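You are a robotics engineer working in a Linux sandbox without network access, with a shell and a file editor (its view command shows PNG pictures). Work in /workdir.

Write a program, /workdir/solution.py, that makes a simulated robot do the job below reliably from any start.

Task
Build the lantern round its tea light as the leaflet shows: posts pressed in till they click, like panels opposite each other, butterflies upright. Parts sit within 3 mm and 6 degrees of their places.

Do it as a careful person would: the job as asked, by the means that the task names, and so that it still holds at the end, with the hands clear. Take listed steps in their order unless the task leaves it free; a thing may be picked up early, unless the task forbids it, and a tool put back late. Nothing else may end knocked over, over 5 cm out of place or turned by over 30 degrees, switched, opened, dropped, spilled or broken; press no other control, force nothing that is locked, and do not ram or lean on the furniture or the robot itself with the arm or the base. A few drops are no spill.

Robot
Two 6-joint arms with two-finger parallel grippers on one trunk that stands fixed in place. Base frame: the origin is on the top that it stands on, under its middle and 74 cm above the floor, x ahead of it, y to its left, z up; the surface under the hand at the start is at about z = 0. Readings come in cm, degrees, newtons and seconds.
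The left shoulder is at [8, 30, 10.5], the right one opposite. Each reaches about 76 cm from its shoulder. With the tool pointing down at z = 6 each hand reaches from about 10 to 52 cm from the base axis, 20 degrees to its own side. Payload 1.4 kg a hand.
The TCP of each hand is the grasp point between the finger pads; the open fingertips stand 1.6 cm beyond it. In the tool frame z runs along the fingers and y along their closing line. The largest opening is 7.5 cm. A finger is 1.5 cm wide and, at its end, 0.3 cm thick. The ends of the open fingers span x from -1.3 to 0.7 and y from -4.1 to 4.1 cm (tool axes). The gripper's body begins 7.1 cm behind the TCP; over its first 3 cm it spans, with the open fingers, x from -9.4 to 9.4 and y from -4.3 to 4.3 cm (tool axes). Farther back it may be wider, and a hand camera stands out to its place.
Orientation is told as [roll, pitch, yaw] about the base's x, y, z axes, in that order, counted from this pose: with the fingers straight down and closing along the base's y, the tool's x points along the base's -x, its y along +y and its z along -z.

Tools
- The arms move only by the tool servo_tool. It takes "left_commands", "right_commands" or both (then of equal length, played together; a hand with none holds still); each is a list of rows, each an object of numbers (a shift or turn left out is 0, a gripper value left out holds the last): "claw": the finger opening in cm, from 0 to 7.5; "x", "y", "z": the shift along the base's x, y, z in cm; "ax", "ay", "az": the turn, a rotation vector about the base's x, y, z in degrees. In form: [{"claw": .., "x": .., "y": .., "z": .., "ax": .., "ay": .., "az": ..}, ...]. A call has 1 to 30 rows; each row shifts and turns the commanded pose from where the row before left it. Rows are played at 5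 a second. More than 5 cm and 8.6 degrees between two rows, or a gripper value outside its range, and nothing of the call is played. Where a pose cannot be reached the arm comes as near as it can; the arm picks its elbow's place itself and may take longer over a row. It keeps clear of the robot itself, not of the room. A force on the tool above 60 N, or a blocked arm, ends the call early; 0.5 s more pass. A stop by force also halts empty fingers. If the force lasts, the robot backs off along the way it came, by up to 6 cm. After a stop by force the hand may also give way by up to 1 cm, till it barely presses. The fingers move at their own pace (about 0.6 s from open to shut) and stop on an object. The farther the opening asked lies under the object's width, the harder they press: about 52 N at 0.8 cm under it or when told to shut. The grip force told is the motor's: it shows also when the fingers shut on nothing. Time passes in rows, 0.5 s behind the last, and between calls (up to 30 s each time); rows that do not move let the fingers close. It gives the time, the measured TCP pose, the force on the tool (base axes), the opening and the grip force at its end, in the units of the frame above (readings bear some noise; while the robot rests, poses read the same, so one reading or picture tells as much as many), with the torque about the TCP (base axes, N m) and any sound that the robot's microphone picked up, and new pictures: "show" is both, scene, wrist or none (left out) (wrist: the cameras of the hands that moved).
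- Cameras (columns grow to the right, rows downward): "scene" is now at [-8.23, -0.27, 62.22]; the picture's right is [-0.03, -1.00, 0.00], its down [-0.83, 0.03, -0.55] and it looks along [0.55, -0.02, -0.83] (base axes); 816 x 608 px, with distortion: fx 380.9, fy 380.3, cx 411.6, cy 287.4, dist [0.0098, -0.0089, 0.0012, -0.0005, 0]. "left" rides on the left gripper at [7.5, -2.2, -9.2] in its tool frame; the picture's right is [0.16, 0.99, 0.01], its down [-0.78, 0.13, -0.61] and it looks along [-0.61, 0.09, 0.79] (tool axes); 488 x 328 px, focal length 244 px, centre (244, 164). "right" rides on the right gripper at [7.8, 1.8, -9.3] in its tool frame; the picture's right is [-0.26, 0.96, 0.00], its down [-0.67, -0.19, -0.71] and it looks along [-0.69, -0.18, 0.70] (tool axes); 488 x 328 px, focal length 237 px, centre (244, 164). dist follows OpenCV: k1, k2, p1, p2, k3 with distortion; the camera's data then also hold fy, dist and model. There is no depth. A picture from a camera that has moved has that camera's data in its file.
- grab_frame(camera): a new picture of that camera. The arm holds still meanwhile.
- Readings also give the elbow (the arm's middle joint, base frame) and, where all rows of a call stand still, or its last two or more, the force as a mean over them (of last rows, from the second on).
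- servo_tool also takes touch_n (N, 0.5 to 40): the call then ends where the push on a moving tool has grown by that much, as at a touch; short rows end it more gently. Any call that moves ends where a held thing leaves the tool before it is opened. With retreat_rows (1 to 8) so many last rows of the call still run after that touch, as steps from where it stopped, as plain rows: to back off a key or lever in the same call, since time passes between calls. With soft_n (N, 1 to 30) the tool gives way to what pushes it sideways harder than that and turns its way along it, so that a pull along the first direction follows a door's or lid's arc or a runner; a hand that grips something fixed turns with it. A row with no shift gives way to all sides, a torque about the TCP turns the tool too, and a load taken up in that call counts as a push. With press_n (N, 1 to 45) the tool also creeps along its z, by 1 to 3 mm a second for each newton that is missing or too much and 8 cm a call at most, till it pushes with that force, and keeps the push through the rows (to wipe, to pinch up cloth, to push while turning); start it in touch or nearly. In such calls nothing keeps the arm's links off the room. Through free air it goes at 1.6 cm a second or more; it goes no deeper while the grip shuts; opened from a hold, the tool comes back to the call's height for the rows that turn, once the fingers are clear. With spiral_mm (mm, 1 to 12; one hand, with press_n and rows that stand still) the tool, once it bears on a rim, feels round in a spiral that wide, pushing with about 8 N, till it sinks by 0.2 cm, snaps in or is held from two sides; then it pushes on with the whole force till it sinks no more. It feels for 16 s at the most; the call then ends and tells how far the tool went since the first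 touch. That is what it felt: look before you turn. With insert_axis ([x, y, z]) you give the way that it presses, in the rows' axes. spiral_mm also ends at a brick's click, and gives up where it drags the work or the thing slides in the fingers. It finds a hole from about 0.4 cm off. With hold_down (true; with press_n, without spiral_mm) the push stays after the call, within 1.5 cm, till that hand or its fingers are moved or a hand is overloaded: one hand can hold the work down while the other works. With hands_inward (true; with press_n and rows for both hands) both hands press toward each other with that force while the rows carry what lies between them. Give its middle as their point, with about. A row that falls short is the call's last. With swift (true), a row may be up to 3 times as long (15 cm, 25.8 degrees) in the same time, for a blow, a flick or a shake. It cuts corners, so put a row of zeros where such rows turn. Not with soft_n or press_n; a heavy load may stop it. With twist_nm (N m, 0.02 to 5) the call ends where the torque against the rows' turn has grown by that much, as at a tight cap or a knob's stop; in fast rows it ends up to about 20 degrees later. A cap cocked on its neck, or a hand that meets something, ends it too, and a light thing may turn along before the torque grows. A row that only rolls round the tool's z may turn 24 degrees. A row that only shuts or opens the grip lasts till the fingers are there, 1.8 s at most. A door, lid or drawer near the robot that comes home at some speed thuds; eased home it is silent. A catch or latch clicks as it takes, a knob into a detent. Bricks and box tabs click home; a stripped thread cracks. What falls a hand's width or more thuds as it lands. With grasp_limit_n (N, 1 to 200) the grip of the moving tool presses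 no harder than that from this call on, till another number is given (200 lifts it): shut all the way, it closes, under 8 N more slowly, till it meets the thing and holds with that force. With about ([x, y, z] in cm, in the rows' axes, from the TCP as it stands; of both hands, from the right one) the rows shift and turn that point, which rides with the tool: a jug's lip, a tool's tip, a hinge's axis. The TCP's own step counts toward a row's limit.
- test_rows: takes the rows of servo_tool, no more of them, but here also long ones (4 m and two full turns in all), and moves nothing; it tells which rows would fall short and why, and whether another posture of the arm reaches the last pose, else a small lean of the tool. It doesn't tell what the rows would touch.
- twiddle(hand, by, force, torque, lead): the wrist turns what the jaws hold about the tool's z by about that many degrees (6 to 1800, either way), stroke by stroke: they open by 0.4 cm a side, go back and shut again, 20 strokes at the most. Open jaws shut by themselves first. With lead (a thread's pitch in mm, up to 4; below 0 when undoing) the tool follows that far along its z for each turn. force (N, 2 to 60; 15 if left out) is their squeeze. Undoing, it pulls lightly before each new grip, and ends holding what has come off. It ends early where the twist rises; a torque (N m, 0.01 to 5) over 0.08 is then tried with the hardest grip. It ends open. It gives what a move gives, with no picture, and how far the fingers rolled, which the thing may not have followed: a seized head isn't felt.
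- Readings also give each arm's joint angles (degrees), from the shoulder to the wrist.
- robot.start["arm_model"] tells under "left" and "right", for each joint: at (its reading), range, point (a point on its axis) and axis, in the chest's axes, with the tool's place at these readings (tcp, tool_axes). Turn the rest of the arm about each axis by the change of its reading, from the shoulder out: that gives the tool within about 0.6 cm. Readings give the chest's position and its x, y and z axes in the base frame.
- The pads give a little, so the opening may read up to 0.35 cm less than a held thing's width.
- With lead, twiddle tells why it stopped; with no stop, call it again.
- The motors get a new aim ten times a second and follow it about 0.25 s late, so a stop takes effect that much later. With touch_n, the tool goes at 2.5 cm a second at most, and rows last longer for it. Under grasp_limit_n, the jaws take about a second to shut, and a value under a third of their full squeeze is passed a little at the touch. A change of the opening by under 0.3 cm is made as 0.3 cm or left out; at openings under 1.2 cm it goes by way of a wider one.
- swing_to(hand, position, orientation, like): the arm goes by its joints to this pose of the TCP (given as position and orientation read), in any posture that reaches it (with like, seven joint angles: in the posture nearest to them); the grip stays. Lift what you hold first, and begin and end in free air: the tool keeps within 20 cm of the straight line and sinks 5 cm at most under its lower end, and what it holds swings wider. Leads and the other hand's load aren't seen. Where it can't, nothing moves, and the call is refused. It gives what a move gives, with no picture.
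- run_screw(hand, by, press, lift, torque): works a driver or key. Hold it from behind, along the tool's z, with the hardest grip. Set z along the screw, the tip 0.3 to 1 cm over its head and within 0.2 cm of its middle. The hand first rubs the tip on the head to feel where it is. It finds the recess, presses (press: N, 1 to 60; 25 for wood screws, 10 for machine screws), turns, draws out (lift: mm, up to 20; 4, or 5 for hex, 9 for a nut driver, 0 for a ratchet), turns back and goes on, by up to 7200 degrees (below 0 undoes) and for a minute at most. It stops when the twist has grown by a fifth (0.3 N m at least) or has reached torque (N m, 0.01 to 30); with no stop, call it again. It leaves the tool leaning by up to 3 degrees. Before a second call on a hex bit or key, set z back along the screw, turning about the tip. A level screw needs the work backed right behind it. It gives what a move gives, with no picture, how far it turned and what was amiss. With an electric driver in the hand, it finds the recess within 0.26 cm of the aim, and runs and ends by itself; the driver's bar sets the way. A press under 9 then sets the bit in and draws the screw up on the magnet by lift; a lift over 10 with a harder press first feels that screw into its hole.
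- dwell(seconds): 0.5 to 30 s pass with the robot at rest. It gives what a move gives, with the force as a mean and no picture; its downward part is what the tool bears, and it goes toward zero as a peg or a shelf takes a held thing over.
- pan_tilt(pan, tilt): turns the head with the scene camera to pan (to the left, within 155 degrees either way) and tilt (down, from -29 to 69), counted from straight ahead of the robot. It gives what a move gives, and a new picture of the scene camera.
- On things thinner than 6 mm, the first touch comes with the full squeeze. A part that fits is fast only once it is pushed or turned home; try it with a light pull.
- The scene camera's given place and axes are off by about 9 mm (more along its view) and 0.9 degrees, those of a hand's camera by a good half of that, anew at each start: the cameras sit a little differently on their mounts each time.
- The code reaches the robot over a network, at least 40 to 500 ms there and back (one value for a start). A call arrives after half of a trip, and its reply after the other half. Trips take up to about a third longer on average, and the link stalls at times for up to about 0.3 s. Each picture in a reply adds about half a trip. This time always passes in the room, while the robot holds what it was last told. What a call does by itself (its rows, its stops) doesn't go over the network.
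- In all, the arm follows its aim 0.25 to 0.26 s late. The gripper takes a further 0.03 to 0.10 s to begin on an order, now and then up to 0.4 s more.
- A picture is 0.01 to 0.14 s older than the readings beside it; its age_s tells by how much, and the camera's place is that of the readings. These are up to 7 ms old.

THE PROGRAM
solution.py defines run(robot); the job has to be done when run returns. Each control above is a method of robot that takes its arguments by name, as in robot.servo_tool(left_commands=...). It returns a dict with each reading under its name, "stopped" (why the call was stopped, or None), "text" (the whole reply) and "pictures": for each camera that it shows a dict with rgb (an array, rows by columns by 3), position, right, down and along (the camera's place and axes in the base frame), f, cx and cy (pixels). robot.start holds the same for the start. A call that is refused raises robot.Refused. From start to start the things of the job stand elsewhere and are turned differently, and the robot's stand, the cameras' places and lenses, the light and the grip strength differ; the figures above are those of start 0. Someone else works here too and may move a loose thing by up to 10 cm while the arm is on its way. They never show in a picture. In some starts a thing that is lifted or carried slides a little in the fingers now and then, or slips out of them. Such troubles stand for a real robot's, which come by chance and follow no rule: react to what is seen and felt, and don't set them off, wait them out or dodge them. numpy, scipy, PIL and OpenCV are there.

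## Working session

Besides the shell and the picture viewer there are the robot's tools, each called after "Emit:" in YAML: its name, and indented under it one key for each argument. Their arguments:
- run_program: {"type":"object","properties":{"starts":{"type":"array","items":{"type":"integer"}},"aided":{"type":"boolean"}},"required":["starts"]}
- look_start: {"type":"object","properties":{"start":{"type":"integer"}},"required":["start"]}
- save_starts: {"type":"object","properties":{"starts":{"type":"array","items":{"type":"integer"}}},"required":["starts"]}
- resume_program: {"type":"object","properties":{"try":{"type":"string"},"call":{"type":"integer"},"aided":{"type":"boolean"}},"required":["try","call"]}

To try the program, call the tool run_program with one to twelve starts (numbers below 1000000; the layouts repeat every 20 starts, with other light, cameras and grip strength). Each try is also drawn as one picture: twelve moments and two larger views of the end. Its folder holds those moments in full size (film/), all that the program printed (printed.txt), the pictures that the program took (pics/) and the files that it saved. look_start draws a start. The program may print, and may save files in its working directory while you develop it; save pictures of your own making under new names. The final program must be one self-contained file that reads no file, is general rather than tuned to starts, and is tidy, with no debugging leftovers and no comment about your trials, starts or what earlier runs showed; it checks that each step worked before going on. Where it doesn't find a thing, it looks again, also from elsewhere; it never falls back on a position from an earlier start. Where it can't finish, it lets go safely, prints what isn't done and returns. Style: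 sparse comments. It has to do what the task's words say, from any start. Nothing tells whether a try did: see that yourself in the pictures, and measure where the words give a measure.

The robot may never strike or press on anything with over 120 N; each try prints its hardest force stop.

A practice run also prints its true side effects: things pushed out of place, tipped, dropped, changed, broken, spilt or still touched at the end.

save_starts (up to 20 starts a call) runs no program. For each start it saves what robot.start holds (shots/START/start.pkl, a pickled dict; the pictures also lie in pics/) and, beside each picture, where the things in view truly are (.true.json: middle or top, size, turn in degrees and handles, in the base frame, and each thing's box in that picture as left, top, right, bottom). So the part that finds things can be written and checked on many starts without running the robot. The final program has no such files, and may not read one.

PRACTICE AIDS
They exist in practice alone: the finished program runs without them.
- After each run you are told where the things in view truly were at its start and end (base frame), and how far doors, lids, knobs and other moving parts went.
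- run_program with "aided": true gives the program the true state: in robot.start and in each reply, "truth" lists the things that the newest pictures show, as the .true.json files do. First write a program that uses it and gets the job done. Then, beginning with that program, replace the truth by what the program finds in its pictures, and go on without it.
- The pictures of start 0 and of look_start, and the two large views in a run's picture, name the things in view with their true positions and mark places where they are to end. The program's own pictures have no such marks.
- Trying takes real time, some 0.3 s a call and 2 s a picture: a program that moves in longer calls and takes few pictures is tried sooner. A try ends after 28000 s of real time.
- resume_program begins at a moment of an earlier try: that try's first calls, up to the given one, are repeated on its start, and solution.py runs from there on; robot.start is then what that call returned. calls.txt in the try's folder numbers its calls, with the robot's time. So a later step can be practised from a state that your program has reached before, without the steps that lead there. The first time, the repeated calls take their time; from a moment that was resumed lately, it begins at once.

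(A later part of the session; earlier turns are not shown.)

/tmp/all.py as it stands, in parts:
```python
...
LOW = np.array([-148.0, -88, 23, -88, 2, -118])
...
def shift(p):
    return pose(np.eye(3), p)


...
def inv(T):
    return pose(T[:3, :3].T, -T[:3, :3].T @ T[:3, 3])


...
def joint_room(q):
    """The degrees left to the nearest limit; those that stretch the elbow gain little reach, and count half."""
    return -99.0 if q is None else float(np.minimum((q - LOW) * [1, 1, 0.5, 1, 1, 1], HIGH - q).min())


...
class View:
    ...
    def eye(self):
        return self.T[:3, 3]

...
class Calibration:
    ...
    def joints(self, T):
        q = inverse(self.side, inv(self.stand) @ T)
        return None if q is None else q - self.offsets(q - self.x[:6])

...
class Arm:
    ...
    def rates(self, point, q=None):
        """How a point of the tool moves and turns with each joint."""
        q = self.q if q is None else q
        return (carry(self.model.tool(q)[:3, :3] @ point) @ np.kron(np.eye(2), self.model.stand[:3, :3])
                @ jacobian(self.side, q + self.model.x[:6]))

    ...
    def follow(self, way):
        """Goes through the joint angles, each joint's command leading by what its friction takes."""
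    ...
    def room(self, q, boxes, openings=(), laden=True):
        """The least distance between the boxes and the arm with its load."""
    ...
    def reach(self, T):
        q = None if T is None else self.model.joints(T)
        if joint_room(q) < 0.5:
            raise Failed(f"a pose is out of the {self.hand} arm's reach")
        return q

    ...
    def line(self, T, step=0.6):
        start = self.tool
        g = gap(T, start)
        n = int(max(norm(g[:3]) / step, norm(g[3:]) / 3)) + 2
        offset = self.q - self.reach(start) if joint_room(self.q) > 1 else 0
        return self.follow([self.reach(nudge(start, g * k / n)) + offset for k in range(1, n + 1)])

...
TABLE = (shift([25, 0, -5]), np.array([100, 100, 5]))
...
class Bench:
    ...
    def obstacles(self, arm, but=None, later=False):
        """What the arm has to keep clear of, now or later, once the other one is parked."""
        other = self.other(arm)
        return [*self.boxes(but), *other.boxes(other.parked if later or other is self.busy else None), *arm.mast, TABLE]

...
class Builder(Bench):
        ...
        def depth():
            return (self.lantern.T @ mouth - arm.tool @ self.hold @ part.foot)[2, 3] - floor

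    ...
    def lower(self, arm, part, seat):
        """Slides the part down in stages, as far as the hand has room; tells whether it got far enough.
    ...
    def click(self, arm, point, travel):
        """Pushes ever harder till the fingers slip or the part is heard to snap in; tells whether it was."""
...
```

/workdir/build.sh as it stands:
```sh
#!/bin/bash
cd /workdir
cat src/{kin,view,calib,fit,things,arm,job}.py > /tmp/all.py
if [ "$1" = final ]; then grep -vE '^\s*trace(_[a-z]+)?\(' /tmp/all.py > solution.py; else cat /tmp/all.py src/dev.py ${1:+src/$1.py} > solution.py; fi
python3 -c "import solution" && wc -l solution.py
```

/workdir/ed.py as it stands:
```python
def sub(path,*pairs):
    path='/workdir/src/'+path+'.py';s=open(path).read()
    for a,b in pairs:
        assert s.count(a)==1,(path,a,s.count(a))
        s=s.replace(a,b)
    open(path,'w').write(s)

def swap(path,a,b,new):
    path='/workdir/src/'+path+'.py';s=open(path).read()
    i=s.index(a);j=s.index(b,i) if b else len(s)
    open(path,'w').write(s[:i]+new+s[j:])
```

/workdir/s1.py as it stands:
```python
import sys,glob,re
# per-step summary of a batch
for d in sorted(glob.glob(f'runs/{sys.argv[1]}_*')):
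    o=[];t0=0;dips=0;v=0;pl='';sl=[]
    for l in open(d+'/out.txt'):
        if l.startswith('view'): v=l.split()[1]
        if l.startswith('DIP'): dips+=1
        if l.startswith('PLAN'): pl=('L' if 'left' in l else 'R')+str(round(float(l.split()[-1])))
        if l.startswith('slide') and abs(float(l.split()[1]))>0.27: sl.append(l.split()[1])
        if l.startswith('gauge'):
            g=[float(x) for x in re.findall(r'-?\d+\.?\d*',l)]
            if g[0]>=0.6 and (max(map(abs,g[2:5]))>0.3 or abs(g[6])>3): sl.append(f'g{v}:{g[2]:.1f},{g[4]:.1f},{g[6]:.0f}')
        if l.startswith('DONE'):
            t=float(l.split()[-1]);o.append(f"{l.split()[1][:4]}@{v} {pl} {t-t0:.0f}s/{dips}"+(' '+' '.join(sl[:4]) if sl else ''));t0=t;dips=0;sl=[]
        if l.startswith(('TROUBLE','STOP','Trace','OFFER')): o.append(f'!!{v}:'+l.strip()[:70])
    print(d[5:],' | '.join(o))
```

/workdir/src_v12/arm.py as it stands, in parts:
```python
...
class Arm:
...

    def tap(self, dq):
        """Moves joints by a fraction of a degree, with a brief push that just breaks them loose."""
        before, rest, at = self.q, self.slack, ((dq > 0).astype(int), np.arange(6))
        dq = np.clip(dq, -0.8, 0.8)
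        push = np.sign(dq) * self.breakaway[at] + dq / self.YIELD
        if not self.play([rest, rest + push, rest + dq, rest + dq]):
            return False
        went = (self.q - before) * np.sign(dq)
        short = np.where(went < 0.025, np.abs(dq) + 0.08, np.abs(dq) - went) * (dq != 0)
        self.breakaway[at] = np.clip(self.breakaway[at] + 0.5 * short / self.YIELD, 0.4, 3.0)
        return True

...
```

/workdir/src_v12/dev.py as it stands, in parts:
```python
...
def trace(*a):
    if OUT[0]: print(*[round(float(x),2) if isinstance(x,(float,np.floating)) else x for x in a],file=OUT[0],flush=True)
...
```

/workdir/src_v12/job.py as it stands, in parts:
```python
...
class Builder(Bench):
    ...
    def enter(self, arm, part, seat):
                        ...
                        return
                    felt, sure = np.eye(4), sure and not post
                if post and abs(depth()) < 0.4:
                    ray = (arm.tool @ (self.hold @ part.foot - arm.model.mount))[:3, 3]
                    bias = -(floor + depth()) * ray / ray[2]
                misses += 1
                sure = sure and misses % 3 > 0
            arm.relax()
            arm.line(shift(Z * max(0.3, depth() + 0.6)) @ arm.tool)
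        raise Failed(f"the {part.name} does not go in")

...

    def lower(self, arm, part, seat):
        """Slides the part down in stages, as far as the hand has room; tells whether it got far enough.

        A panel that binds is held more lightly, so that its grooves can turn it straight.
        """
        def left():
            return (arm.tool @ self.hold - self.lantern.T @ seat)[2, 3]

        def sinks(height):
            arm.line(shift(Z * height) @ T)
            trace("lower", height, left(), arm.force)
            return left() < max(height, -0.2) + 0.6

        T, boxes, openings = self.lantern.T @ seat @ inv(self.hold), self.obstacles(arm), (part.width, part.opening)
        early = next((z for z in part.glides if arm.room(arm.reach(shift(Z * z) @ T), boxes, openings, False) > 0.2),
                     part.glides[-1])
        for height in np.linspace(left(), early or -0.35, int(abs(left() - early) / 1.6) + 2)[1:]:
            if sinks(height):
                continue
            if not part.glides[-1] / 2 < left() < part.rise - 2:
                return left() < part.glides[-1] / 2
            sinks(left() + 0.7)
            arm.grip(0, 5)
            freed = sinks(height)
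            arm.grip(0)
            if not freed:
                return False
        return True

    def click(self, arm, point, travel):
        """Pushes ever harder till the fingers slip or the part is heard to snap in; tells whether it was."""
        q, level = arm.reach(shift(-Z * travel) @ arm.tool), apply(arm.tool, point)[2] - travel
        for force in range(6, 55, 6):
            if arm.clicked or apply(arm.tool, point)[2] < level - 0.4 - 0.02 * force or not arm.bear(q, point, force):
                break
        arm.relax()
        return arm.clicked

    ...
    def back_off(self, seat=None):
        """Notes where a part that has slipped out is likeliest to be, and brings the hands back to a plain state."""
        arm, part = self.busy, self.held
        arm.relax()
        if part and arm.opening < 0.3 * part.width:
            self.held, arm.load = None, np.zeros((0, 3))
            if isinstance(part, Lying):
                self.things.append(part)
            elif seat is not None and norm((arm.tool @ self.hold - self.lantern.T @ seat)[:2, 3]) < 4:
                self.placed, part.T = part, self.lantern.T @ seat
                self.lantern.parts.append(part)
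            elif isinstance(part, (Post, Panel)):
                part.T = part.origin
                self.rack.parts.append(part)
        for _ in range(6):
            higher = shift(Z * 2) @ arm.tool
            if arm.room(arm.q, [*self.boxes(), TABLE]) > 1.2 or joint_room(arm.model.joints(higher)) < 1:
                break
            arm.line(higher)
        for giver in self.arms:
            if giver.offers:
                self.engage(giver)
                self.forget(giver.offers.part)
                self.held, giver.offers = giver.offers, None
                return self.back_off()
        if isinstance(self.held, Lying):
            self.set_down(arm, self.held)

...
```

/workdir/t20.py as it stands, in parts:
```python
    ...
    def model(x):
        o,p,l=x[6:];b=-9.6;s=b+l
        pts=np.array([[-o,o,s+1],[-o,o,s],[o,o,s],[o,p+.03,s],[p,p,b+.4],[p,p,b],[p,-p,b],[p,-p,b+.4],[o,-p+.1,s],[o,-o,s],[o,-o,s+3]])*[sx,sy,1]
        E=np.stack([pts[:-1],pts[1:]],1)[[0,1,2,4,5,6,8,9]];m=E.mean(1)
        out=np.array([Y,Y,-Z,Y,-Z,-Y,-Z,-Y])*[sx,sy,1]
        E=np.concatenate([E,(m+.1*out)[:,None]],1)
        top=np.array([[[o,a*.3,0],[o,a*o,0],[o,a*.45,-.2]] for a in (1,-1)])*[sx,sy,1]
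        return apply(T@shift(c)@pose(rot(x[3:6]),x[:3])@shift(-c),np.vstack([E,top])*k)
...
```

Emit:
run_program:
  starts: [99,150,153,156]

```text
start 99: the program ran to its end; ended at 996 s after 557 calls; force stops 0; side effects: none; picture: runs/043_start99/film.png
truly, at the start (base frame, cm): square lantern base middle [25.6, -2.0, 0.1], turned 131.0 degrees; teal butterfly panel middle [23.1, 17.2, 4.3], turned -104.0 degrees; purple flower panel middle [26.9, 16.3, 4.3], turned -104.0 degrees; teal butterfly panel middle [30.7, 15.4, 4.3], turned -104.0 degrees; purple flower panel middle [34.6, 14.4, 4.3], turned -104.0 degrees; white wax tea light middle [18.2, -26.8, 1.0], turned 145.0 degrees; lantern roof middle [28.8, -24.0, 2.9], turned 83.0 degrees; grooved post middle [21.3, 10.7, 4.3], turned 98.0 degrees; grooved post middle [25.1, 9.8, 4.3], turned 78.0 degrees; grooved post middle [28.9, 8.9, 4.3], turned -176.0 degrees; grooved post middle [32.7, 7.9, 4.3], turned -74.0 degrees; roof board middle [25.5, -23.7, -0.3], turned -97.0 degrees; lantern leaflet middle [52.1, -9.1, 12.3], turned -84.0 degrees; panel rack middle [28.1, 13.7, 0.3], turned -104.0 degrees; pink napkin middle [21.5, -56.6, 0.8], its own corners [[17.3, -59.1, -0.8], [13.0, -52.3, -0.8], [19.4, -45.2, -0.8], [31.2, -66.8, -0.8]], 32% lying open
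truly, at the end (base frame, cm): square lantern base middle [25.1, -2.3, 0.1], turned 130.0 degrees; teal butterfly panel middle [27.4, -5.0, 4.6], turned -140.0 degrees; purple flower panel middle [22.4, -4.6, 4.6], turned -50.0 degrees; teal butterfly panel middle [22.9, 0.5, 4.6], turned -140.0 degrees; purple flower panel middle [27.9, 0.0, 4.6], turned -50.0 degrees; lantern roof middle [25.1, -2.3, 11.0], turned 129.0 degrees; grooved post middle [25.6, 2.7, 4.3], turned 130.0 degrees; grooved post middle [30.1, -2.8, 4.3], turned 40.0 degrees; grooved post middle [20.1, -1.8, 4.3], turned -140.0 degrees; grooved post middle [24.6, -7.3, 4.3], turned -140.0 degrees; pink napkin middle [21.5, -56.6, 0.8], its own corners [[17.3, -59.1, -0.8], [13.0, -52.3, -0.8], [19.4, -45.2, -0.8], [31.2, -66.8, -0.8]], 32% lying open; roof board middle [25.5, -23.7, -0.3], turned -97.0 degrees; panel rack middle [28.1, 13.7, 0.3], turned -104.0 degrees; lantern leaflet middle [52.1, -9.1, 12.3], turned -84.0 degrees
The lantern is built.

start 150: the program ran to its end; ended at 1197 s after 637 calls; force stops 0; side effects: none; picture: runs/043_start150/film.png
truly, at the start (base frame, cm): square lantern base middle [29.3, 1.1, 0.4], turned 151.0 degrees; teal butterfly panel middle [26.0, 23.6, 4.5], turned -101.0 degrees; purple flower panel middle [29.8, 22.9, 4.5], turned -101.0 degrees; teal butterfly panel middle [33.6, 22.2, 4.5], turned -101.0 degrees; purple flower panel middle [37.4, 21.4, 4.5], turned -101.0 degrees; white wax tea light middle [20.4, -18.6, 1.2], turned 54.0 degrees; lantern roof middle [34.2, -23.1, 2.9], turned -94.0 degrees; grooved post middle [24.5, 17.1, 4.5], turned 160.0 degrees; grooved post middle [28.3, 16.4, 4.5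], turned -48.0 degrees; grooved post middle [32.2, 15.6, 4.5], turned 44.0 degrees; grooved post middle [36.0, 14.9, 4.5], turned 88.0 degrees; panel rack middle [31.1, 20.4, 0.5], turned -101.0 degrees; roof board middle [28.0, -18.6, 0.0], turned -90.0 degrees; pink napkin middle [26.6, -49.9, 1.0], its own corners [[22.5, -52.5, -0.5], [18.0, -45.9, -0.5], [24.2, -38.6, -0.5], [36.6, -59.7, -0.5]], 32% lying open; lantern leaflet middle [53.4, 2.2, 11.8], turned -87.0 degrees
truly, at the end (base frame, cm): square lantern base middle [29.3, 1.1, 0.4], turned 152.0 degrees; teal butterfly panel middle [32.4, -0.7, 4.8], turned -119.0 degrees; purple flower panel middle [27.6, -2.0, 4.8], turned -28.0 degrees; teal butterfly panel middle [26.2, 2.7, 4.8], turned -118.0 degrees; purple flower panel middle [31.0, 4.1, 4.8], turned -28.0 degrees; lantern roof middle [29.4, 1.1, 11.1], turned -28.0 degrees; grooved post middle [30.7, -3.7, 4.5], turned 151.0 degrees; grooved post middle [27.9, 5.8, 4.5], turned 62.0 degrees; grooved post middle [24.5, -0.4, 4.5], turned 62.0 degrees; grooved post middle [34.1, 2.5, 4.5], turned 61.0 degrees; pink napkin middle [26.6, -49.9, 1.0], its own corners [[22.5, -52.5, -0.5], [18.0, -45.9, -0.5], [24.2, -38.6, -0.5], [36.6, -59.7, -0.5]], 32% lying open; panel rack middle [31.1, 20.4, 0.5], turned -101.0 degrees; roof board middle [28.0, -18.6, 0.0], turned -90.0 degrees
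The lantern is built.

start 153: the program ran to its end; ended at 1005 s after 484 calls; force stops 0; side effects: none; picture: runs/043_start153/film.png
truly, at the start (base frame, cm): square lantern base middle [27.4, -2.8, 0.6], turned -76.0 degrees; teal butterfly panel middle [21.0, 21.4, 4.7], turned -67.0 degrees; purple flower panel middle [24.6, 22.9, 4.7], turned -67.0 degrees; teal butterfly panel middle [28.3, 24.4, 4.7], turned -67.0 degrees; purple flower panel middle [31.7, 25.8, 4.7], turned -67.0 degrees; white wax tea light middle [33.3, -20.4, 1.5], turned -48.0 degrees; lantern roof middle [43.1, -14.7, 3.4], turned 4.0 degrees; grooved post middle [23.6, 15.1, 4.7], turned -42.0 degrees; grooved post middle [27.2, 16.6, 4.7], turned 46.0 degrees; grooved post middle [30.8, 18.1, 4.7], turned -136.0 degrees; grooved post middle [34.5, 19.6, 4.7], turned 55.0 degrees; roof board middle [36.9, -16.8, 0.2], turned -78.0 degrees; panel rack middle [27.3, 21.5, 0.7], turned -67.0 degrees; pink napkin middle [44.9, -47.8, 1.2], its own corners [[41.8, -51.6, -0.3], [35.4, -46.7, -0.3], [39.0, -37.8, -0.3], [57.4, -54.1, -0.3]], 32% lying open; lantern leaflet middle [58.9, 0.4, 12.3], turned -77.0 degrees
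truly, at the end (base frame, cm): square lantern base middle [26.9, -1.7, 0.6], turned -91.0 degrees; teal butterfly panel middle [26.8, -5.2, 5.1], turned -1.0 degrees; purple flower panel middle [30.4, -1.8, 5.1], turned -92.0 degrees; teal butterfly panel middle [26.9, 1.9, 5.1], turned -1.0 degrees; purple flower panel middle [23.3, -1.5, 5.1], turned -91.0 degrees; white wax tea light middle [26.8, -1.7, 1.8], turned -103.0 degrees; lantern roof middle [26.9, -1.7, 11.4], turned 89.0 degrees; grooved post middle [30.3, -5.3, 4.8], turned -1.0 degrees; grooved post middle [23.2, -5.1, 4.8], turned 89.0 degrees; grooved post middle [23.4, 2.0, 4.8], turned 179.0 degrees; grooved post middle [30.5, 1.8, 4.8], turned -91.0 degrees; pink napkin middle [44.9, -47.8, 1.2], its own corners [[41.8, -51.6, -0.3], [35.4, -46.7, -0.3], [39.0, -37.8, -0.3], [57.4, -54.1, -0.3]], 32% lying open; panel rack middle [27.3, 21.5, 0.7], turned -67.0 degrees; roof board middle [36.9, -16.8, 0.2], turned -78.0 degrees
The lantern is built.

start 156: the program ran to its end; ended at 1054 s after 497 calls; force stops 0; side effects: none; picture: runs/043_start156/film.png
truly, at the start (base frame, cm): square lantern base middle [31.3, -6.5, 0.2], turned 41.0 degrees; teal butterfly panel middle [26.5, 16.9, 4.4], turned -88.0 degrees; purple flower panel middle [30.7, 17.1, 4.4], turned -88.0 degrees; teal butterfly panel middle [34.4, 17.2, 4.4], turned -88.0 degrees; purple flower panel middle [38.4, 17.4, 4.4], turned -88.0 degrees; white wax tea light middle [25.6, -20.9, 1.1], turned 43.0 degrees; lantern roof middle [33.0, -25.8, 3.0], turned 83.0 degrees; grooved post middle [26.7, 10.1, 4.4], turned -86.0 degrees; grooved post middle [30.7, 10.2, 4.4], turned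 41.0 degrees; grooved post middle [34.7, 10.4, 4.4], turned 76.0 degrees; grooved post middle [38.7, 10.6, 4.4], turned -72.0 degrees; roof board middle [29.6, -24.2, -0.2], turned -102.0 degrees; panel rack middle [32.5, 14.9, 0.4], turned -88.0 degrees; lantern leaflet middle [53.5, -14.7, 12.2], turned -93.0 degrees; pink napkin middle [29.3, -55.0, 0.8], its own corners [[25.3, -57.8, -0.7], [20.5, -51.4, -0.7], [26.4, -43.8, -0.7], [39.8, -64.4, -0.7]], 32% lying open
truly, at the end (base frame, cm): square lantern base middle [31.4, -6.5, 0.2], turned 41.0 degrees; teal butterfly panel middle [33.9, -9.3, 4.8], turned -139.0 degrees; purple flower panel middle [28.7, -8.9, 4.8], turned -49.0 degrees; teal butterfly panel middle [29.1, -3.8, 4.8], turned -139.0 degrees; purple flower panel middle [34.2, -4.1, 4.8], turned -49.0 degrees; lantern roof middle [31.4, -6.6, 11.2], turned 131.0 degrees; grooved post middle [36.5, -6.9, 4.5], turned -139.0 degrees; grooved post middle [31.1, -11.6, 4.5], turned -50.0 degrees; grooved post middle [26.3, -6.2, 4.5], turned 41.0 degrees; grooved post middle [31.8, -1.5, 4.5], turned -139.0 degrees; pink napkin middle [29.3, -55.0, 0.8], its own corners [[25.3, -57.8, -0.7], [20.5, -51.4, -0.7], [26.4, -43.8, -0.7], [39.8, -64.4, -0.7]], 32% lying open; roof board middle [29.6, -24.2, -0.2], turned -102.0 degrees; panel rack middle [32.7, 14.6, 0.4], turned -86.0 degrees; lantern leaflet middle [53.5, -14.7, 12.2], turned -93.0 degrees
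The lantern is built.
```

```bash
cd /workdir && for s in 99 150 153 156; do echo == $s; awk '/PLAN teal/{f=1} /PLAN roof/{f=0} f' runs/043_start$s/out.txt | grep -E '^(PLAN|DIP|TROUBLE|lower|LIE|FALSE|LOWERED|grip 0 5)' | awk '/^lower/{printf "%s/%s ",$2,$3; next} {print}' | cut -c1-130; done; python3 s1.py 043 | cut -c1-420
```

```text
== 99
PLAN teal panel 4.68 left [-0.38  0.   -1.79] 16.0
LIE -3.77 [-0.39  0.    0.01  0.    3.77  0.  ]
DIP teal panel 0 [  0.99  -0.42  -9.59 -25.72  -1.98  -0.85] [-0.8  1.4 -0.9]
5.98/6.01 4.4/4.3 2.81/3.36 1.23/1.91 2.61/2.67 grip 0 5 0.09 57.2 [-1.34  2.25 -1.72]
1.23/1.37 -0.35/-0.03 LOWERED True []
PLAN teal panel 4.64 right [-0.42  0.   -1.83] 22.0
DIP teal panel 0 [-0.25  0.02 -7.86 -5.86 20.53  0.9 ] [ 0.4  0.6 -0.8]
FALSE 4.82
6.07/6.35 4.47/6.09 6.79/6.3 grip 0 5 0.09 57.1 [-0.16 -0.04  0.06]
4.47/5.96 LOWERED False []
DIP teal panel 1 [ 1.27  0.06 -9.6  -2.51 21.79  2.11] [ 0.4 -0.2 -0.2]
5.97/5.82 4.39/4.13 2.81/2.79 1.23/1.39 -0.35/0.01 LOWERED True []
PLAN purple panel 3.48 left [-0.38  0.   -1.79] 16.0
LIE -2.95 [-0.3   0.    0.01  0.    2.95  0.  ]
DIP purple panel 0 [  0.57   0.31 -12.22  -0.34  18.78  -0.35] [ 2.2 -2.8  0.9]
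5.77/5.55 4.24/3.97 2.71/2.63 1.18/1.25 -0.35/0.08 LOWERED True []
PLAN purple panel 2.45 left [-0.38  0.   -1.79] 16.0
DIP purple panel 0 [-1.03 -0.15 -7.35  5.37 24.8   2.34] [-0.4  1.7 -0.8]
FALSE 3.69
6.12/6.08 4.5/5.96 6.66/6.02 grip 0 5 0.09 56.4 [-0.19  0.28 -0.78]
4.5/5.97 LOWERED False []
DIP purple panel 1 [-0.8  -0.02 -9.47  5.83 22.5   1.7 ] [-0.4  0.9 -0.9]
5.98/5.44 4.4/4.13 2.82/2.61 1.23/0.91 -0.35/-0.03 LOWERED True []
== 150
PLAN teal panel 2.33 left [-0.38  0.   -1.79] 16.0
LIE -2.84 [-0.29  0.    0.01  0.    2.84  0.  ]
DIP teal panel 0 [  3.27  -0.45  -8.44 -21.03   0.17  -4.64] [-0.9  1.3 -0.8]
5.99/5.89 4.41/4.66 2.82/3.22 1.24/1.65 -0.35/0.27 LOWERED True []
PLAN teal panel 4.18 left [-0.42  0.   -1.83] 22.0
DIP teal panel 0 [  0.07  -0.67  -6.32 -11.97   7.33   1.33] [ 0.4 -0.3  0.3]
FALSE 4.07
6.14/6.03 4.52/5.67 6.37/5.8 grip 0 5 0.09 53.9 [ 0.59 -1.65  0.08]
4.52/5.67 LOWERED False []
DIP teal panel 1 [  0.17  -0.28  -6.37 -10.4    2.86   0.71] [ 0.8  0.4 -0.4]
6.16/5.98 4.53/4.22 2.9/2.77 1.28/1.22 -0.35/-0.01 LOWERED True []
PLAN purple panel 2.46 left [-0.38  0.   -1.79] 16.0
LIE -3.83 [-0.39  0.    0.01  0.    3.83  0.  ]
DIP purple panel 0 [ 0.79 -0.57 -6.79  7.21 17.84  0.91] [ 0.2 -0.1 -0.7]
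6.12/6.16 4.51/4.48 2.89/3.11 1.27/1.84 -0.35/0.04 LOWERED True []
PLAN purple panel 2.29 left [-0.38  0.   -1.79] 16.0
DIP purple panel 0 [-0.72  0.28 -8.34  9.57 18.87  1.47] [ 0.2  0.  -1.3]
FALSE -5.97
6.03/6.48 4.49/5.67 6.37/5.81 grip 0 5 0.09 53.9 [-0.3  -0.61  1.29]
4.49/5.71 LOWERED False []
DIP purple panel 1 [-0.92  0.15 -5.2   6.47 17.8   1.37] [ 0.6 -1.   0.7]
6.25/6.12 4.6/4.49 2.95/3.03 1.3/1.23 -0.35/-0.01 LOWERED True []
== 153
PLAN teal panel 6.03 left [-0.38  0.   -2.79] 16.0
LIE -3.03 [-0.26  0.    0.01  0.    3.03  0.  ]
DIP teal panel 0 [-0.12 -0.01 -6.7  19.12  8.57  0.23] [-0.2  1.2 -0.9]
6.19/5.89 4.55/4.44 2.92/2.9 1.28/1.27 -0.35/0.08 LOWERED True []
PLAN teal panel 8.96 left [-0.38  0.   -2.79] 16.0
DIP teal panel 0 [ 0.61  0.57 -6.37 11.47  2.78 -5.37] [-0.4  1.3 -1.5]
FALSE -5.52
6.2/6.37 4.6/5.78 6.48/5.86 grip 0 5 0.09 59.3 [ 1.25 -3.59  2.46]
4.6/5.74 LOWERED False []
TROUBLE a pose is out of the left arm's reach 
DIP teal panel 0 [ 0.28  0.88 -8.04 16.34  7.66  0.61] [-1.8  2.7 -2.7]
6.08/5.69 4.47/3.98 2.87/2.26 1.26/1.2 -0.35/-0.02 LOWERED True []
PLAN purple panel 3.98 left [-0.38  0.   -2.79] 16.0
LIE 3.91 [ 0.33  0.    0.01  0.   -3.91  0.  ]
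DIP purple panel 0 [  0.38  -0.34  -6.72 -10.97  10.28  -0.54] [-1.8  1.3 -0.5]
6.19/5.73 4.55/3.98 2.92/2.6 1.28/1.15 -0.35/0.01 LOWERED True []
PLAN purple panel 3.86 left [-0.38  0.   -2.79] 16.0
DIP purple panel 0 [ -1.02  -0.47  -8.84 -15.86  23.16  -1.3 ] [-1.   0.2 -0.7]
FALSE 4.4
5.97/5.98 4.39/5.81 6.51/5.95 grip 0 5 0.09 59.3 [-0.75  0.05 -0.92]
4.39/5.82 LOWERED False []
DIP purple panel 1 [ -0.73   0.14 -11.82 -15.87  20.2   -1.44] [-0.9 -0.7 -1. ]
5.78/5.4 4.24/4.09 2.71/2.49 1.18/1.03 -0.35/-0.02 LOWERED True []
== 156
PLAN teal panel 7.52 left [-0.38  0.   -1.79] 16.0
LIE 4.62 [ 0.48  0.    0.02  0.   -4.62  0.  ]
DIP teal panel 0 [  0.36  -1.01  -6.49 -14.53   4.26  -2.54] [-0.4  1.3 -1.8]
6.26/6.23 4.61/4.16 2.96/2.57 1.3/1.14 -0.35/0.19 LOWERED True []
PLAN teal panel 4.47 right [-0.42  0.   -1.83] 22.0
DIP teal panel 0 [-0.53  0.41 -9.15  1.11 24.45  3.92] [-1.1 -0.4 -1. ]
FALSE -4.94
6.09/6.5 4.48/5.65 6.35/5.88 grip 0 5 0.07 57.2 [-1.01 -0.62 -0.76]
4.48/5.72 LOWERED False []
DIP teal panel 1 [-0.69 -0.01 -7.8   0.22 22.55  1.12] [0.6 0.7 0.6]
6.2/6.0 4.56/4.64 2.93/2.67 1.29/0.96 -0.35/-0.0 LOWERED True []
PLAN purple panel 3.83 left [-0.42  0.   -1.83] 22.0
LIE 4.49 [ 0.47  0.    0.02  0.   -4.49  0.  ]
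DIP purple panel 0 [-0.9   0.78 -9.32  2.32 18.69  1.75] [-2.9  2.8 -3.9]
6.05/5.9 4.45/4.26 2.85/2.72 1.25/1.05 -0.35/0.15 LOWERED True []
PLAN purple panel 3.36 left [-0.42  0.   -1.83] 22.0
DIP purple panel 0 [ 0.42 -0.32 -6.7   1.62 11.15 -0.71] [-3.2  3.6 -4. ]
FALSE -4.42
6.28/6.55 4.63/5.82 6.52/5.98 grip 0 5 0.07 58.4 [ 0.9  -0.64 -0.57]
4.63/5.83 LOWERED False []
DIP purple panel 1 [ 0.78 -0.08 -9.15  3.95 16.69  1.35] [ 0.5 -1.5  1.1]
6.1/5.78 4.48/4.37 2.87/2.9 1.26/1.23 -0.35/-0.01 LOWERED True []
043_start150 tea@17 R3 100s/1 | post@30 L15 100s/1 | post@40 L15 76s/1 | post@54 L15 193s/2 | post@65 L15 123s/2 | teal@76 L16 135s/1 | teal@87 L22 105s/2 g84:-0.6,-0.0,-4 | purp@97 L16 119s/1 g91:-0.1,-0.3,0 g92:0.3,0.2,5 | purp@109 L16 152s/2 g105:0.9,-0.1,6 | roof@121 R18 85s/1
043_start153 tea@19 R3 104s/1 | post@32 L15 106s/1 | post@40 L15 69s/1 | post@51 L15 93s/1 | post@59 L15 63s/1 | teal@68 L16 142s/1 | !!75:TROUBLE a pose is out of the left arm's reach | teal@83 L16 119s/2 g78:0.8,-0.1,6 | purp@93 L16 83s/1 g87:-0.1,-0.1,-3 | purp@105 L16 153s/2 g102:-0.6,-0.0,-5 | roof@117 R18 62s/1
043_start156 tea@17 R3 96s/1 | post@25 R15 70s/1 | post@35 R30 81s/1 | post@52 L15 161s/2 | post@60 L15 64s/1 | teal@68 L16 111s/1 g64:-0.3,0.2,-6 | teal@80 R22 138s/2 g76:0.7,-0.1,5 | purp@90 L22 127s/1 g84:-0.2,-0.1,-5 | purp@102 L22 116s/2 g99:0.6,-0.0,5 | roof@113 R10 81s/1
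043_start99 tea@17 R3 86s/1 | post@30 L15 99s/1 | post@39 L15 65s/1 | post@48 L15 56s/1 | post@59 L15 77s/2 | teal@69 L16 133s/1 g63:0.2,-0.2,5 | teal@83 R22 140s/2 g73:0.0,-0.3,-0 g77:-0.8,0.1,-4 | purp@91 L16 83s/1 g87:0.1,-0.1,4 | purp@105 L16 183s/2 g95:0.0,-0.4,-0 g101:-0.5,0.1,-4 | roof@116 R10 66s/1 g110:-0.0,-0.6,-1
```

```bash
cd /workdir && grep -B6 -A14 'TROUBLE a pose' runs/043_start153/out.txt | grep -v '^play' | cut -c1-130; grep -n 'LOW\b' src/kin.py | head -4
```

```text
lower 4.6 5.78 [ 1.4 -3.1  6.3]
lower 6.48 5.86 [-3.8  6.1 -6.2]
grip 0 5 0.09 59.3 [ 1.25 -3.59  2.46]
lower 4.6 5.74 [ 2.1 -3.7  6.4]
grip 0 200 0.09 58.4 [-2.58  3.43 -2.19]
LOWERED False []
TROUBLE a pose is out of the left arm's reach 
view 76 left True 646.7
track True 0.41 55 [-0.97  1.55  0.   -6.88]
view 77 scene True 
candidates base [(0.45, 25.0, -1.0), (0.25, 32.0, -1.0), (0.22, 25.0, -8.0), (0.2, 30.0, -16.0)]
lantern 0.87 155 0.98
view 78 left True 651.4
track True 0.96 158 [-0.02  0.04 -0.    0.17]
slips 0.03 0.83 0.84
slips 0.05 0.83 0.85
gauge 0.83 175 [ 0.76  0.   -0.05  0.25  5.58  0.29]
view 79 left True 656.8
track True 0.91 191 [-0.01 -0.06 -0.   -0.  ]
slips 0.03 0.91 0.92
21:LOW = np.array([-148.0, -88, 23, -88, 2, -118])
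157:    return -99.0 if q is None else float(np.minimum((q - LOW) * [1, 1, 0.5, 1, 1, 1], HIGH - q).min())
```

```bash
cd /workdir && cat > e202.py <<'EOF'
from ed import *
swap('job','    def lower(self, arm, part, seat):','    def click(self','''    def lower(self, arm, part, seat):
        """Slides the part down in stages, as far as the hand has room; if it jams, draws it back and gives false."""
        def left():
            return (arm.tool @ self.hold - self.lantern.T @ seat)[2, 3]

        T, boxes, openings = self.lantern.T @ seat @ inv(self.hold), self.obstacles(arm), (part.width, part.opening)
        early = next((z for z in part.glides if arm.room(arm.reach(shift(Z * z) @ T), boxes, openings, False) > 0.2),
                     part.glides[-1])
        start = arm.tool
        for height in np.linspace(left(), early or -0.35, int(abs(left() - early) / 1.6) + 2)[1:]:
            arm.line(shift(Z * height) @ T)
            trace("lower", height, left(), arm.force)
            if left() > max(height, -0.2) + 0.6:
                if left() < 0.6 * part.glides[-1]:
                    return True
                arm.line(start)
                return False
        return True

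''')
sub('job',
('''            arm.line(shift(Z * max(0.3, depth() + 0.6)) @ arm.tool)
''','''            arm.rise(max(0.3, depth() + 0.6))
'''),
('''            higher = shift(Z * 2) @ arm.tool
            if arm.room(arm.q, [*self.boxes(), TABLE]) > 1.2 or joint_room(arm.model.joints(higher)) < 1:
                break
            arm.line(higher)
''','''            if arm.room(arm.q, [*self.boxes(), TABLE]) > 1.2 or not arm.rise(2):
                break
'''))
sub('arm',
('''    def tap(self, dq):''','''    def rise(self, height):
        """Goes straight up, or by the shoulder alone where the wrist cannot follow; tells whether it went straight."""
        higher = shift(Z * height) @ self.tool
        straight = joint_room(self.model.joints(higher)) > 1
        if straight:
            self.line(higher)
        else:
            angle = min(height / abs(self.rates(np.zeros(3))[2, 1]), 5, self.q[1] - LOW[1] - 2)
            self.follow(np.linspace(self.q, self.q - np.eye(6)[1] * angle, 5)[1:])
        return straight

    def tap(self, dq):'''))
EOF
python3 e202.py && ./build.sh final && python3 lint.py; ./build.sh skew1
```

```text
2338 solution.py
never read [('run', 2324), ('_', 494)]
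unused in plausible {'T', 'hiding'}
unused in odd_grips {'boxes'}
default never passed __init__ k
2430 solution.py
```

Emit:
run_program:
  starts: [153,139,158]

```text
start 153: the program ran to its end; ended at 1014 s after 490 calls; force stops 0; side effects: none; picture: runs/044_start153/film.png
truly, at the start (base frame, cm): square lantern base middle [27.4, -2.8, 0.6], turned -76.0 degrees; teal butterfly panel middle [20.6, 21.3, 5.1], turned -67.0 degrees; purple flower panel middle [24.4, 22.9, 5.1], turned -67.0 degrees; teal butterfly panel middle [28.3, 24.6, 5.1], turned -67.0 degrees; purple flower panel middle [32.2, 26.2, 5.1], turned -67.0 degrees; white wax tea light middle [33.3, -20.4, 1.5], turned -48.0 degrees; lantern roof middle [43.1, -14.7, 3.6], turned 4.0 degrees; grooved post middle [23.3, 14.7, 5.1], turned -42.0 degrees; grooved post middle [27.2, 16.3, 5.1], turned 46.0 degrees; grooved post middle [31.1, 17.9, 5.1], turned -136.0 degrees; grooved post middle [35.0, 19.5, 5.1], turned 55.0 degrees; roof board middle [36.9, -16.8, 0.2], turned -78.0 degrees; panel rack middle [27.3, 21.5, 0.8], turned -67.0 degrees; pink napkin middle [44.9, -47.8, 1.2], its own corners [[41.8, -51.6, -0.3], [35.4, -46.7, -0.3], [39.0, -37.8, -0.3], [57.4, -54.1, -0.3]], 32% lying open; lantern leaflet middle [59.0, 0.4, 12.9], turned -77.0 degrees
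truly, at the end (base frame, cm): square lantern base middle [27.4, -2.8, 0.6], turned -76.0 degrees; teal butterfly panel middle [28.2, -6.5, 5.4], turned 15.0 degrees; purple flower panel middle [31.1, -2.0, 5.4], turned -76.0 degrees; teal butterfly panel middle [26.4, 0.8, 5.4], turned 14.0 degrees; purple flower panel middle [23.6, -3.7, 5.4], turned -76.0 degrees; lantern roof middle [27.3, -2.9, 12.2], turned 14.0 degrees; grooved post middle [32.0, -5.6, 5.1], turned 14.0 degrees; grooved post middle [22.8, -0.1, 5.1], turned 14.0 degrees; grooved post middle [30.1, 1.8, 5.1], turned 104.0 degrees; grooved post middle [24.6, -7.4, 5.1], turned -76.0 degrees; pink napkin middle [44.9, -47.8, 1.2], its own corners [[41.8, -51.6, -0.3], [35.4, -46.7, -0.3], [39.0, -37.8, -0.3], [57.4, -54.1, -0.3]], 32% lying open; panel rack middle [27.3, 21.5, 0.8], turned -67.0 degrees; roof board middle [36.9, -16.8, 0.2], turned -78.0 degrees
The lantern is built.

start 139: the program ran to its end; ended at 1022 s after 543 calls; force stops 0; side effects: none; picture: runs/044_start139/film.png
truly, at the start (base frame, cm): square lantern base middle [25.6, -2.0, 0.1], turned 131.0 degrees; teal butterfly panel middle [23.1, 17.2, 4.3], turned -104.0 degrees; purple flower panel middle [26.9, 16.3, 4.3], turned -104.0 degrees; teal butterfly panel middle [30.7, 15.4, 4.3], turned -104.0 degrees; purple flower panel middle [34.6, 14.4, 4.3], turned -104.0 degrees; white wax tea light middle [18.2, -26.8, 1.0], turned 145.0 degrees; lantern roof middle [28.8, -24.0, 2.9], turned 83.0 degrees; grooved post middle [21.3, 10.7, 4.3], turned 98.0 degrees; grooved post middle [25.1, 9.8, 4.3], turned 78.0 degrees; grooved post middle [28.9, 8.9, 4.3], turned -176.0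 degrees; grooved post middle [32.7, 7.9, 4.3], turned -74.0 degrees; lantern leaflet middle [49.4, -8.7, 12.3], turned -93.0 degrees; roof board middle [25.5, -23.7, -0.3], turned -97.0 degrees; panel rack middle [28.1, 13.7, 0.3], turned -104.0 degrees; pink napkin middle [21.5, -56.6, 0.8], its own corners [[17.3, -59.1, -0.8], [13.0, -52.3, -0.8], [19.4, -45.2, -0.8], [31.2, -66.8, -0.8]], 32% lying open
truly, at the end (base frame, cm): square lantern base middle [25.6, -2.0, 0.1], turned 131.0 degrees; teal butterfly panel middle [27.9, -4.6, 4.6], turned -139.0 degrees; purple flower panel middle [22.9, -4.3, 4.6], turned -49.0 degrees; teal butterfly panel middle [23.3, 0.7, 4.6], turned -139.0 degrees; purple flower panel middle [28.2, 0.4, 4.6], turned -49.0 degrees; lantern roof middle [25.5, -2.0, 11.0], turned 131.0 degrees; grooved post middle [25.9, 3.0, 4.3], turned 131.0 degrees; grooved post middle [30.6, -2.3, 4.3], turned 41.0 degrees; grooved post middle [20.6, -1.7, 4.3], turned -139.0 degrees; grooved post middle [25.2, -7.0, 4.3], turned -139.0 degrees; pink napkin middle [21.5, -56.6, 0.8], its own corners [[17.3, -59.1, -0.8], [13.0, -52.3, -0.8], [19.4, -45.2, -0.8], [31.2, -66.8, -0.8]], 32% lying open; roof board middle [25.5, -23.7, -0.3], turned -97.0 degrees; panel rack middle [28.1, 13.7, 0.3], turned -104.0 degrees; lantern leaflet middle [49.4, -8.7, 12.3], turned -93.0 degrees
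The lantern is built.

start 158: the program ran to its end; ended at 989 s after 569 calls; force stops 0; side effects: none; picture: runs/044_start158/film.png
truly, at the start (base frame, cm): square lantern base middle [27.1, 5.2, 0.4], turned 138.0 degrees; teal butterfly panel middle [20.4, 25.3, 4.7], turned -104.0 degrees; purple flower panel middle [24.4, 24.3, 4.7], turned -104.0 degrees; teal butterfly panel middle [32.3, 22.3, 4.7], turned -104.0 degrees; purple flower panel middle [28.4, 23.3, 4.7], turned -104.0 degrees; white wax tea light middle [18.7, -15.1, 1.3], turned 81.0 degrees; lantern roof middle [30.5, -15.7, 2.9], turned 154.0 degrees; grooved post middle [18.5, 18.5, 4.7], turned 147.0 degrees; grooved post middle [22.4, 17.5, 4.7], turned -158.0 degrees; grooved post middle [26.4, 16.5, 4.7], turned -55.0 degrees; grooved post middle [30.4, 15.5, 4.7], turned -97.0 degrees; panel rack middle [25.6, 21.6, 0.5], turned -104.0 degrees; lantern leaflet middle [49.9, -6.0, 11.8], turned -97.0 degrees; roof board middle [22.1, -19.2, 0.0], turned -106.0 degrees; pink napkin middle [21.5, -50.7, 0.9], its own corners [[17.3, -53.3, -0.6], [12.8, -46.6, -0.6], [19.1, -39.3, -0.6], [31.4, -60.5, -0.6]], 32% lying open
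truly, at the end (base frame, cm): square lantern base middle [27.2, 5.0, 0.4], turned 138.0 degrees; teal butterfly panel middle [29.6, 7.8, 5.1], turned -42.0 degrees; purple flower panel middle [29.9, 2.5, 5.1], turned -132.0 degrees; teal butterfly panel middle [24.7, 2.2, 5.1], turned -42.0 degrees; purple flower panel middle [24.4, 7.6, 5.1], turned -132.0 degrees; lantern roof middle [27.2, 5.0, 11.7], turned 138.0 degrees; grooved post middle [26.9, 10.3, 4.8], turned 138.0 degrees; grooved post middle [21.9, 4.7, 4.8], turned -132.0 degrees; grooved post middle [27.4, -0.3, 4.8], turned -42.0 degrees; grooved post middle [32.4, 5.3, 4.8], turned -132.0 degrees; pink napkin middle [21.5, -50.7, 0.9], its own corners [[17.3, -53.3, -0.6], [12.8, -46.6, -0.6], [19.1, -39.3, -0.6], [31.4, -60.5, -0.6]], 32% lying open; panel rack middle [25.6, 21.6, 0.5], turned -104.0 degrees; roof board middle [22.1, -19.2, 0.0], turned -106.0 degrees; lantern leaflet middle [49.9, -6.0, 11.8], turned -97.0 degrees
The lantern is built.
```

```bash
cd /workdir && for s in 153 139 158; do echo == $s; awk '/PLAN teal/{f=1} /PLAN roof/{f=0} f' runs/044_start$s/out.txt | grep -E '^(DIP|TROUBLE|lower|LIE|FALSE|LOWERED|STOP)' | awk '/^lower/{printf "%s ",$3; next} {print}' | cut -c1-75; done; grep -c TROUBLE runs/044*/out.txt; ./build.sh final && python3 lint.py && cp solution.py final_v12.py && rm -rf src_v12 && cp -r src src_v12 && grep -nE 'trace|pickle|open\(|start ?[0-9]' solution.py; diff final_v11.py final_v12.py | grep '^>' | cut -c1-125; head -30 solution.py
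```

```text
== 153
LIE -3.03 [-0.22  0.    0.01  0.    3.03  0.  ]
DIP teal panel 0 [ 0.23 -0.24 -8.16 20.96  5.86  0.67] [ 0.  -0.2 -0.5]
6.58 5.25 3.97 2.56 1.15 0.16 LOWERED True []
DIP teal panel 0 [ 0.7   0.45 -9.77 14.34  5.16  1.09] [-1.2  1.6 -2. ]
FALSE -5.52
TROUBLE a pose is out of the left arm's reach 
DIP teal panel 0 [ 0.63  0.09 -6.36 14.56  1.61 -1.65] [-1.8  3.3 -2.6]
7.06 5.27 3.63 2.34 0.8 -0.02 LOWERED True []
LIE 3.91 [ 0.37  0.    0.01  0.   -3.91  0.  ]
DIP purple panel 0 [-0.06 -0.41 -9.32 -6.18 15.22 -0.7 ] [-1.   1.8 -1.1]
6.29 5.03 3.52 2.2 1.01 0.03 LOWERED True []
DIP purple panel 0 [-0.24 -0.24 -8.31 -4.66 22.44 -3.58] [-0.4  1.5 -0.9]
FALSE 4.4
6.77 6.63 LOWERED False []
DIP purple panel 1 [-0.21 -0.35 -6.71 -3.59 17.14 -0.59] [ 0.  -0.7  0.7]
6.69 5.4 3.7 2.55 1.09 -0.06 LOWERED True []
== 139
LIE 3.73 [ 0.32  0.    0.01  0.   -3.73  0.  ]
DIP teal panel 0 [  0.15  -0.49  -8.73 -25.68   1.34  -3.46] [-1.8  0.1 -0.
6.07 4.5 3.12 1.26 -0.02 LOWERED True []
DIP teal panel 0 [  0.42  -1.06  -6.96 -15.94   0.76   0.48] [-0.9  2.2 -0.
FALSE 4.54
6.35 6.04 LOWERED False []
DIP teal panel 1 [  0.77  -0.96  -7.08 -12.48   0.6    0.1 ] [-1.  -0.8 -0.
6.21 4.5 2.65 0.96 0.05 LOWERED True []
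LIE 3.43 [ 0.35  0.    0.01  0.   -3.43  0.  ]
DIP purple panel 0 [-0.8  -0.15 -6.7  -0.49 19.37 -0.97] [-0.6  1.1 -1.1]
6.35 5.1 3.71 2.5 1.05 LOWERED True []
DIP purple panel 0 [-0.06  0.35 -6.54  4.2  17.35 -2.59] [ 0.6  0.5 -0.1]
FALSE 5.47
6.54 6.16 LOWERED False []
DIP purple panel 1 [ 0.5   0.44 -7.2   6.2  13.83  0.01] [-0.5  3.2 -1.5]
5.96 4.4 2.87 1.34 0.02 LOWERED True []
== 158
LIE 3.73 [ 0.41  0.    0.01  0.   -3.73  0.  ]
DIP teal panel 0 [ 0.07  0.38 -8.99  3.33 19.15  0.92] [-0.9  1.6 -1. ]
6.23 5.02 4.02 2.5 1.09 -0.03 LOWERED True []
DIP teal panel 0 [-0.   -0.3  -6.94  5.96 20.4   0.6 ] [-0.9  0.5 -1.2]
FALSE 4.54
6.82 6.52 LOWERED False []
DIP teal panel 1 [ 0.19  0.06 -8.93  4.43 21.43 -0.36] [-0.2  0.  -0.2]
6.42 5.22 3.78 2.44 0.91 0.04 LOWERED True []
LIE 3.43 [ 0.31  0.    0.01  0.   -3.43  0.  ]
DIP purple panel 0 [ -0.7   -0.73  -8.15 -27.06   5.35   2.14] [ 0.4 -1.   
6.46 5.12 3.84 2.52 1.09 0.02 LOWERED True []
DIP purple panel 0 [  0.59  -1.18  -6.27 -19.53   2.85   0.97] [ 0.5  0.2 -
FALSE 5.47
6.97 6.56 LOWERED False []
DIP purple panel 1 [  0.95  -1.41 -10.01 -23.82   1.41  -1.04] [-1.8  1.3 -
6.41 4.68 3.09 1.48 0.1 LOWERED True []
runs/044_start139/out.txt:0
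runs/044_start153/out.txt:1
runs/044_start158/out.txt:0
2338 solution.py
never read [('run', 2324), ('_', 494)]
unused in plausible {'T', 'hiding'}
unused in odd_grips {'boxes'}
default never passed __init__ k
>     squeeze, lift, glides, slants = 200, 2.5, (0,), (0,)
>     ASKEW = (0.5, 0.5, 0.2, 4, 4, 4)
>     def leaning(self, slant):
>         """The turn of its frame that tips it sideways on its foot."""
>         return self.foot @ pose(rot(X * slant), 0) @ inv(self.foot)
> 
>     """It may enter its grooves at a slant; where the hand has no room to follow, it glides down the last of them."""
>     glides, slants = (0, 0.7, 1.4, 2.1, 2.8, 3.5), (0, 2, -2, 4, -4, 6, -6, 8, -8)
>         return super().edges(eye) + [(self.colour, np.array(sides + [tip] * 16)), ("blue", np.array(chamfer * 5))]
>         """With its foot hidden in the grooves, it is apt to look swung."""
>         dipped = (self.T @ self.foot)[2, 3] < POST_TOP * self.k - 0.2
>         return [(0.025, slid), (0.15 if dipped else 0.05, [swung for T in slid for swung in self.swung(view, T)])]
>     def rise(self, height):
>         """Goes straight up, or by the shoulder alone where the wrist cannot follow; tells whether it went straight."""
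>         higher = shift(Z * height) @ self.tool
>         straight = joint_room(self.model.joints(higher)) > 1
>         if straight:
>             self.line(higher)
>         else:
>             angle = min(height / abs(self.rates(np.zeros(3))[2, 1]), 5, self.q[1] - LOW[1] - 2)
>             self.follow(np.linspace(self.q, self.q - np.eye(6)[1] * angle, 5)[1:])
>         return straight
> 
>     def slant(self, arm, part, grip, seat):
>         """By how much the part has to lean for the wrist to hold it over its seat."""
>         over = shift(Z * (part.rise + 1.5)) @ self.lantern.T @ seat
>         return next((a for a in part.slants if joint_room(arm.model.joints(over @ part.leaning(a) @ grip)) > 4), 0)
> 
>         for side in (seat @ turn for turn in part.alike):
>             T, slant = self.lantern.T @ side @ grip, self.slant(arm, part, grip, side)
>             raised = shift(Z * rise) @ self.lantern.T @ side @ part.leaning(slant) @ grip
>             for early in part.glides:
>                 cost = self.strain(arm, [shift(Z * early) @ T, raised], boxes, (part.width, part.opening))
>                 if cost < np.inf and isinstance(part, Post):
>                     cost += 2 * arm.hampered(T, (inv(grip) @ part.foot)[:3, 3])
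>                 ways.append((cost + early + (early > 0) + abs(slant) / 2, side, joint_room(arm.model.joints(T))))
>         slid, swing = gap(inv(self.grasp) @ self.hold, np.eye(4))[[2, 4]]
>         if isinstance(self.held, Panel) and abs(swing) > 1.6:
>             self.grasp, self.slid = self.hold, 0.0
>         elif abs(slid - self.slid) > 0.2:
>         leaning, post = part.leaning(self.slant(arm, part, inv(self.hold), seat)), isinstance(part, Post)
>         mouth = shift(Z * part.rise * part.k) @ seat @ leaning @ part.foot
>             arm.rise(max(0.3, depth() + 0.6))
>         """Slides the part down in stages, as far as the hand has room; if it jams, draws it back and gives false."""
>         start = arm.tool
>                 if left() < 0.6 * part.glides[-1]:
>                     return True
>                 arm.line(start)
>                 return False
>         part.T, part.spread, part.sighting = lying.T @ lying.standing, part.ASKEW, None
>             if arm.room(arm.q, [*self.boxes(), TABLE]) > 1.2 or not arm.rise(2):
>         if isinstance(part, Panel):
>             part.spread = part.ASKEW
"""Builds the tea-light lantern: tea light, four posts, two teal panels, two purple panels, roof.

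The cutting mat's grid tells where each camera truly is, and edge models of the parts are fitted to the pictures.
Lengths are in cm and angles in degrees; poses are 4 x 4 matrices, with z = 0 on the mat.
"""

import re
from contextlib import suppress
from functools import lru_cache
from itertools import islice, product

import cv2
import numpy as np
from scipy.spatial.transform import Rotation

# ---------------------------------------------------------------- geometry

X, Y, Z = np.eye(3)
DOWN = np.diag([-1.0, 1.0, -1.0])
SIDE = {"left": 1, "right": -1}
LOW = np.array([-148.0, -88, 23, -88, 2, -118])
HIGH = np.array([173.0, 118, 175, 88, 178, 118])
LINKS = np.array([[2, 0, 0], [0, 0, 26.4], [-6, 0, 24.5], [0, 0, 7.4], [0, 0, 0], [4.4, 0, 16.63]])


def first(option):
    return option[0]


def norm(v):
```

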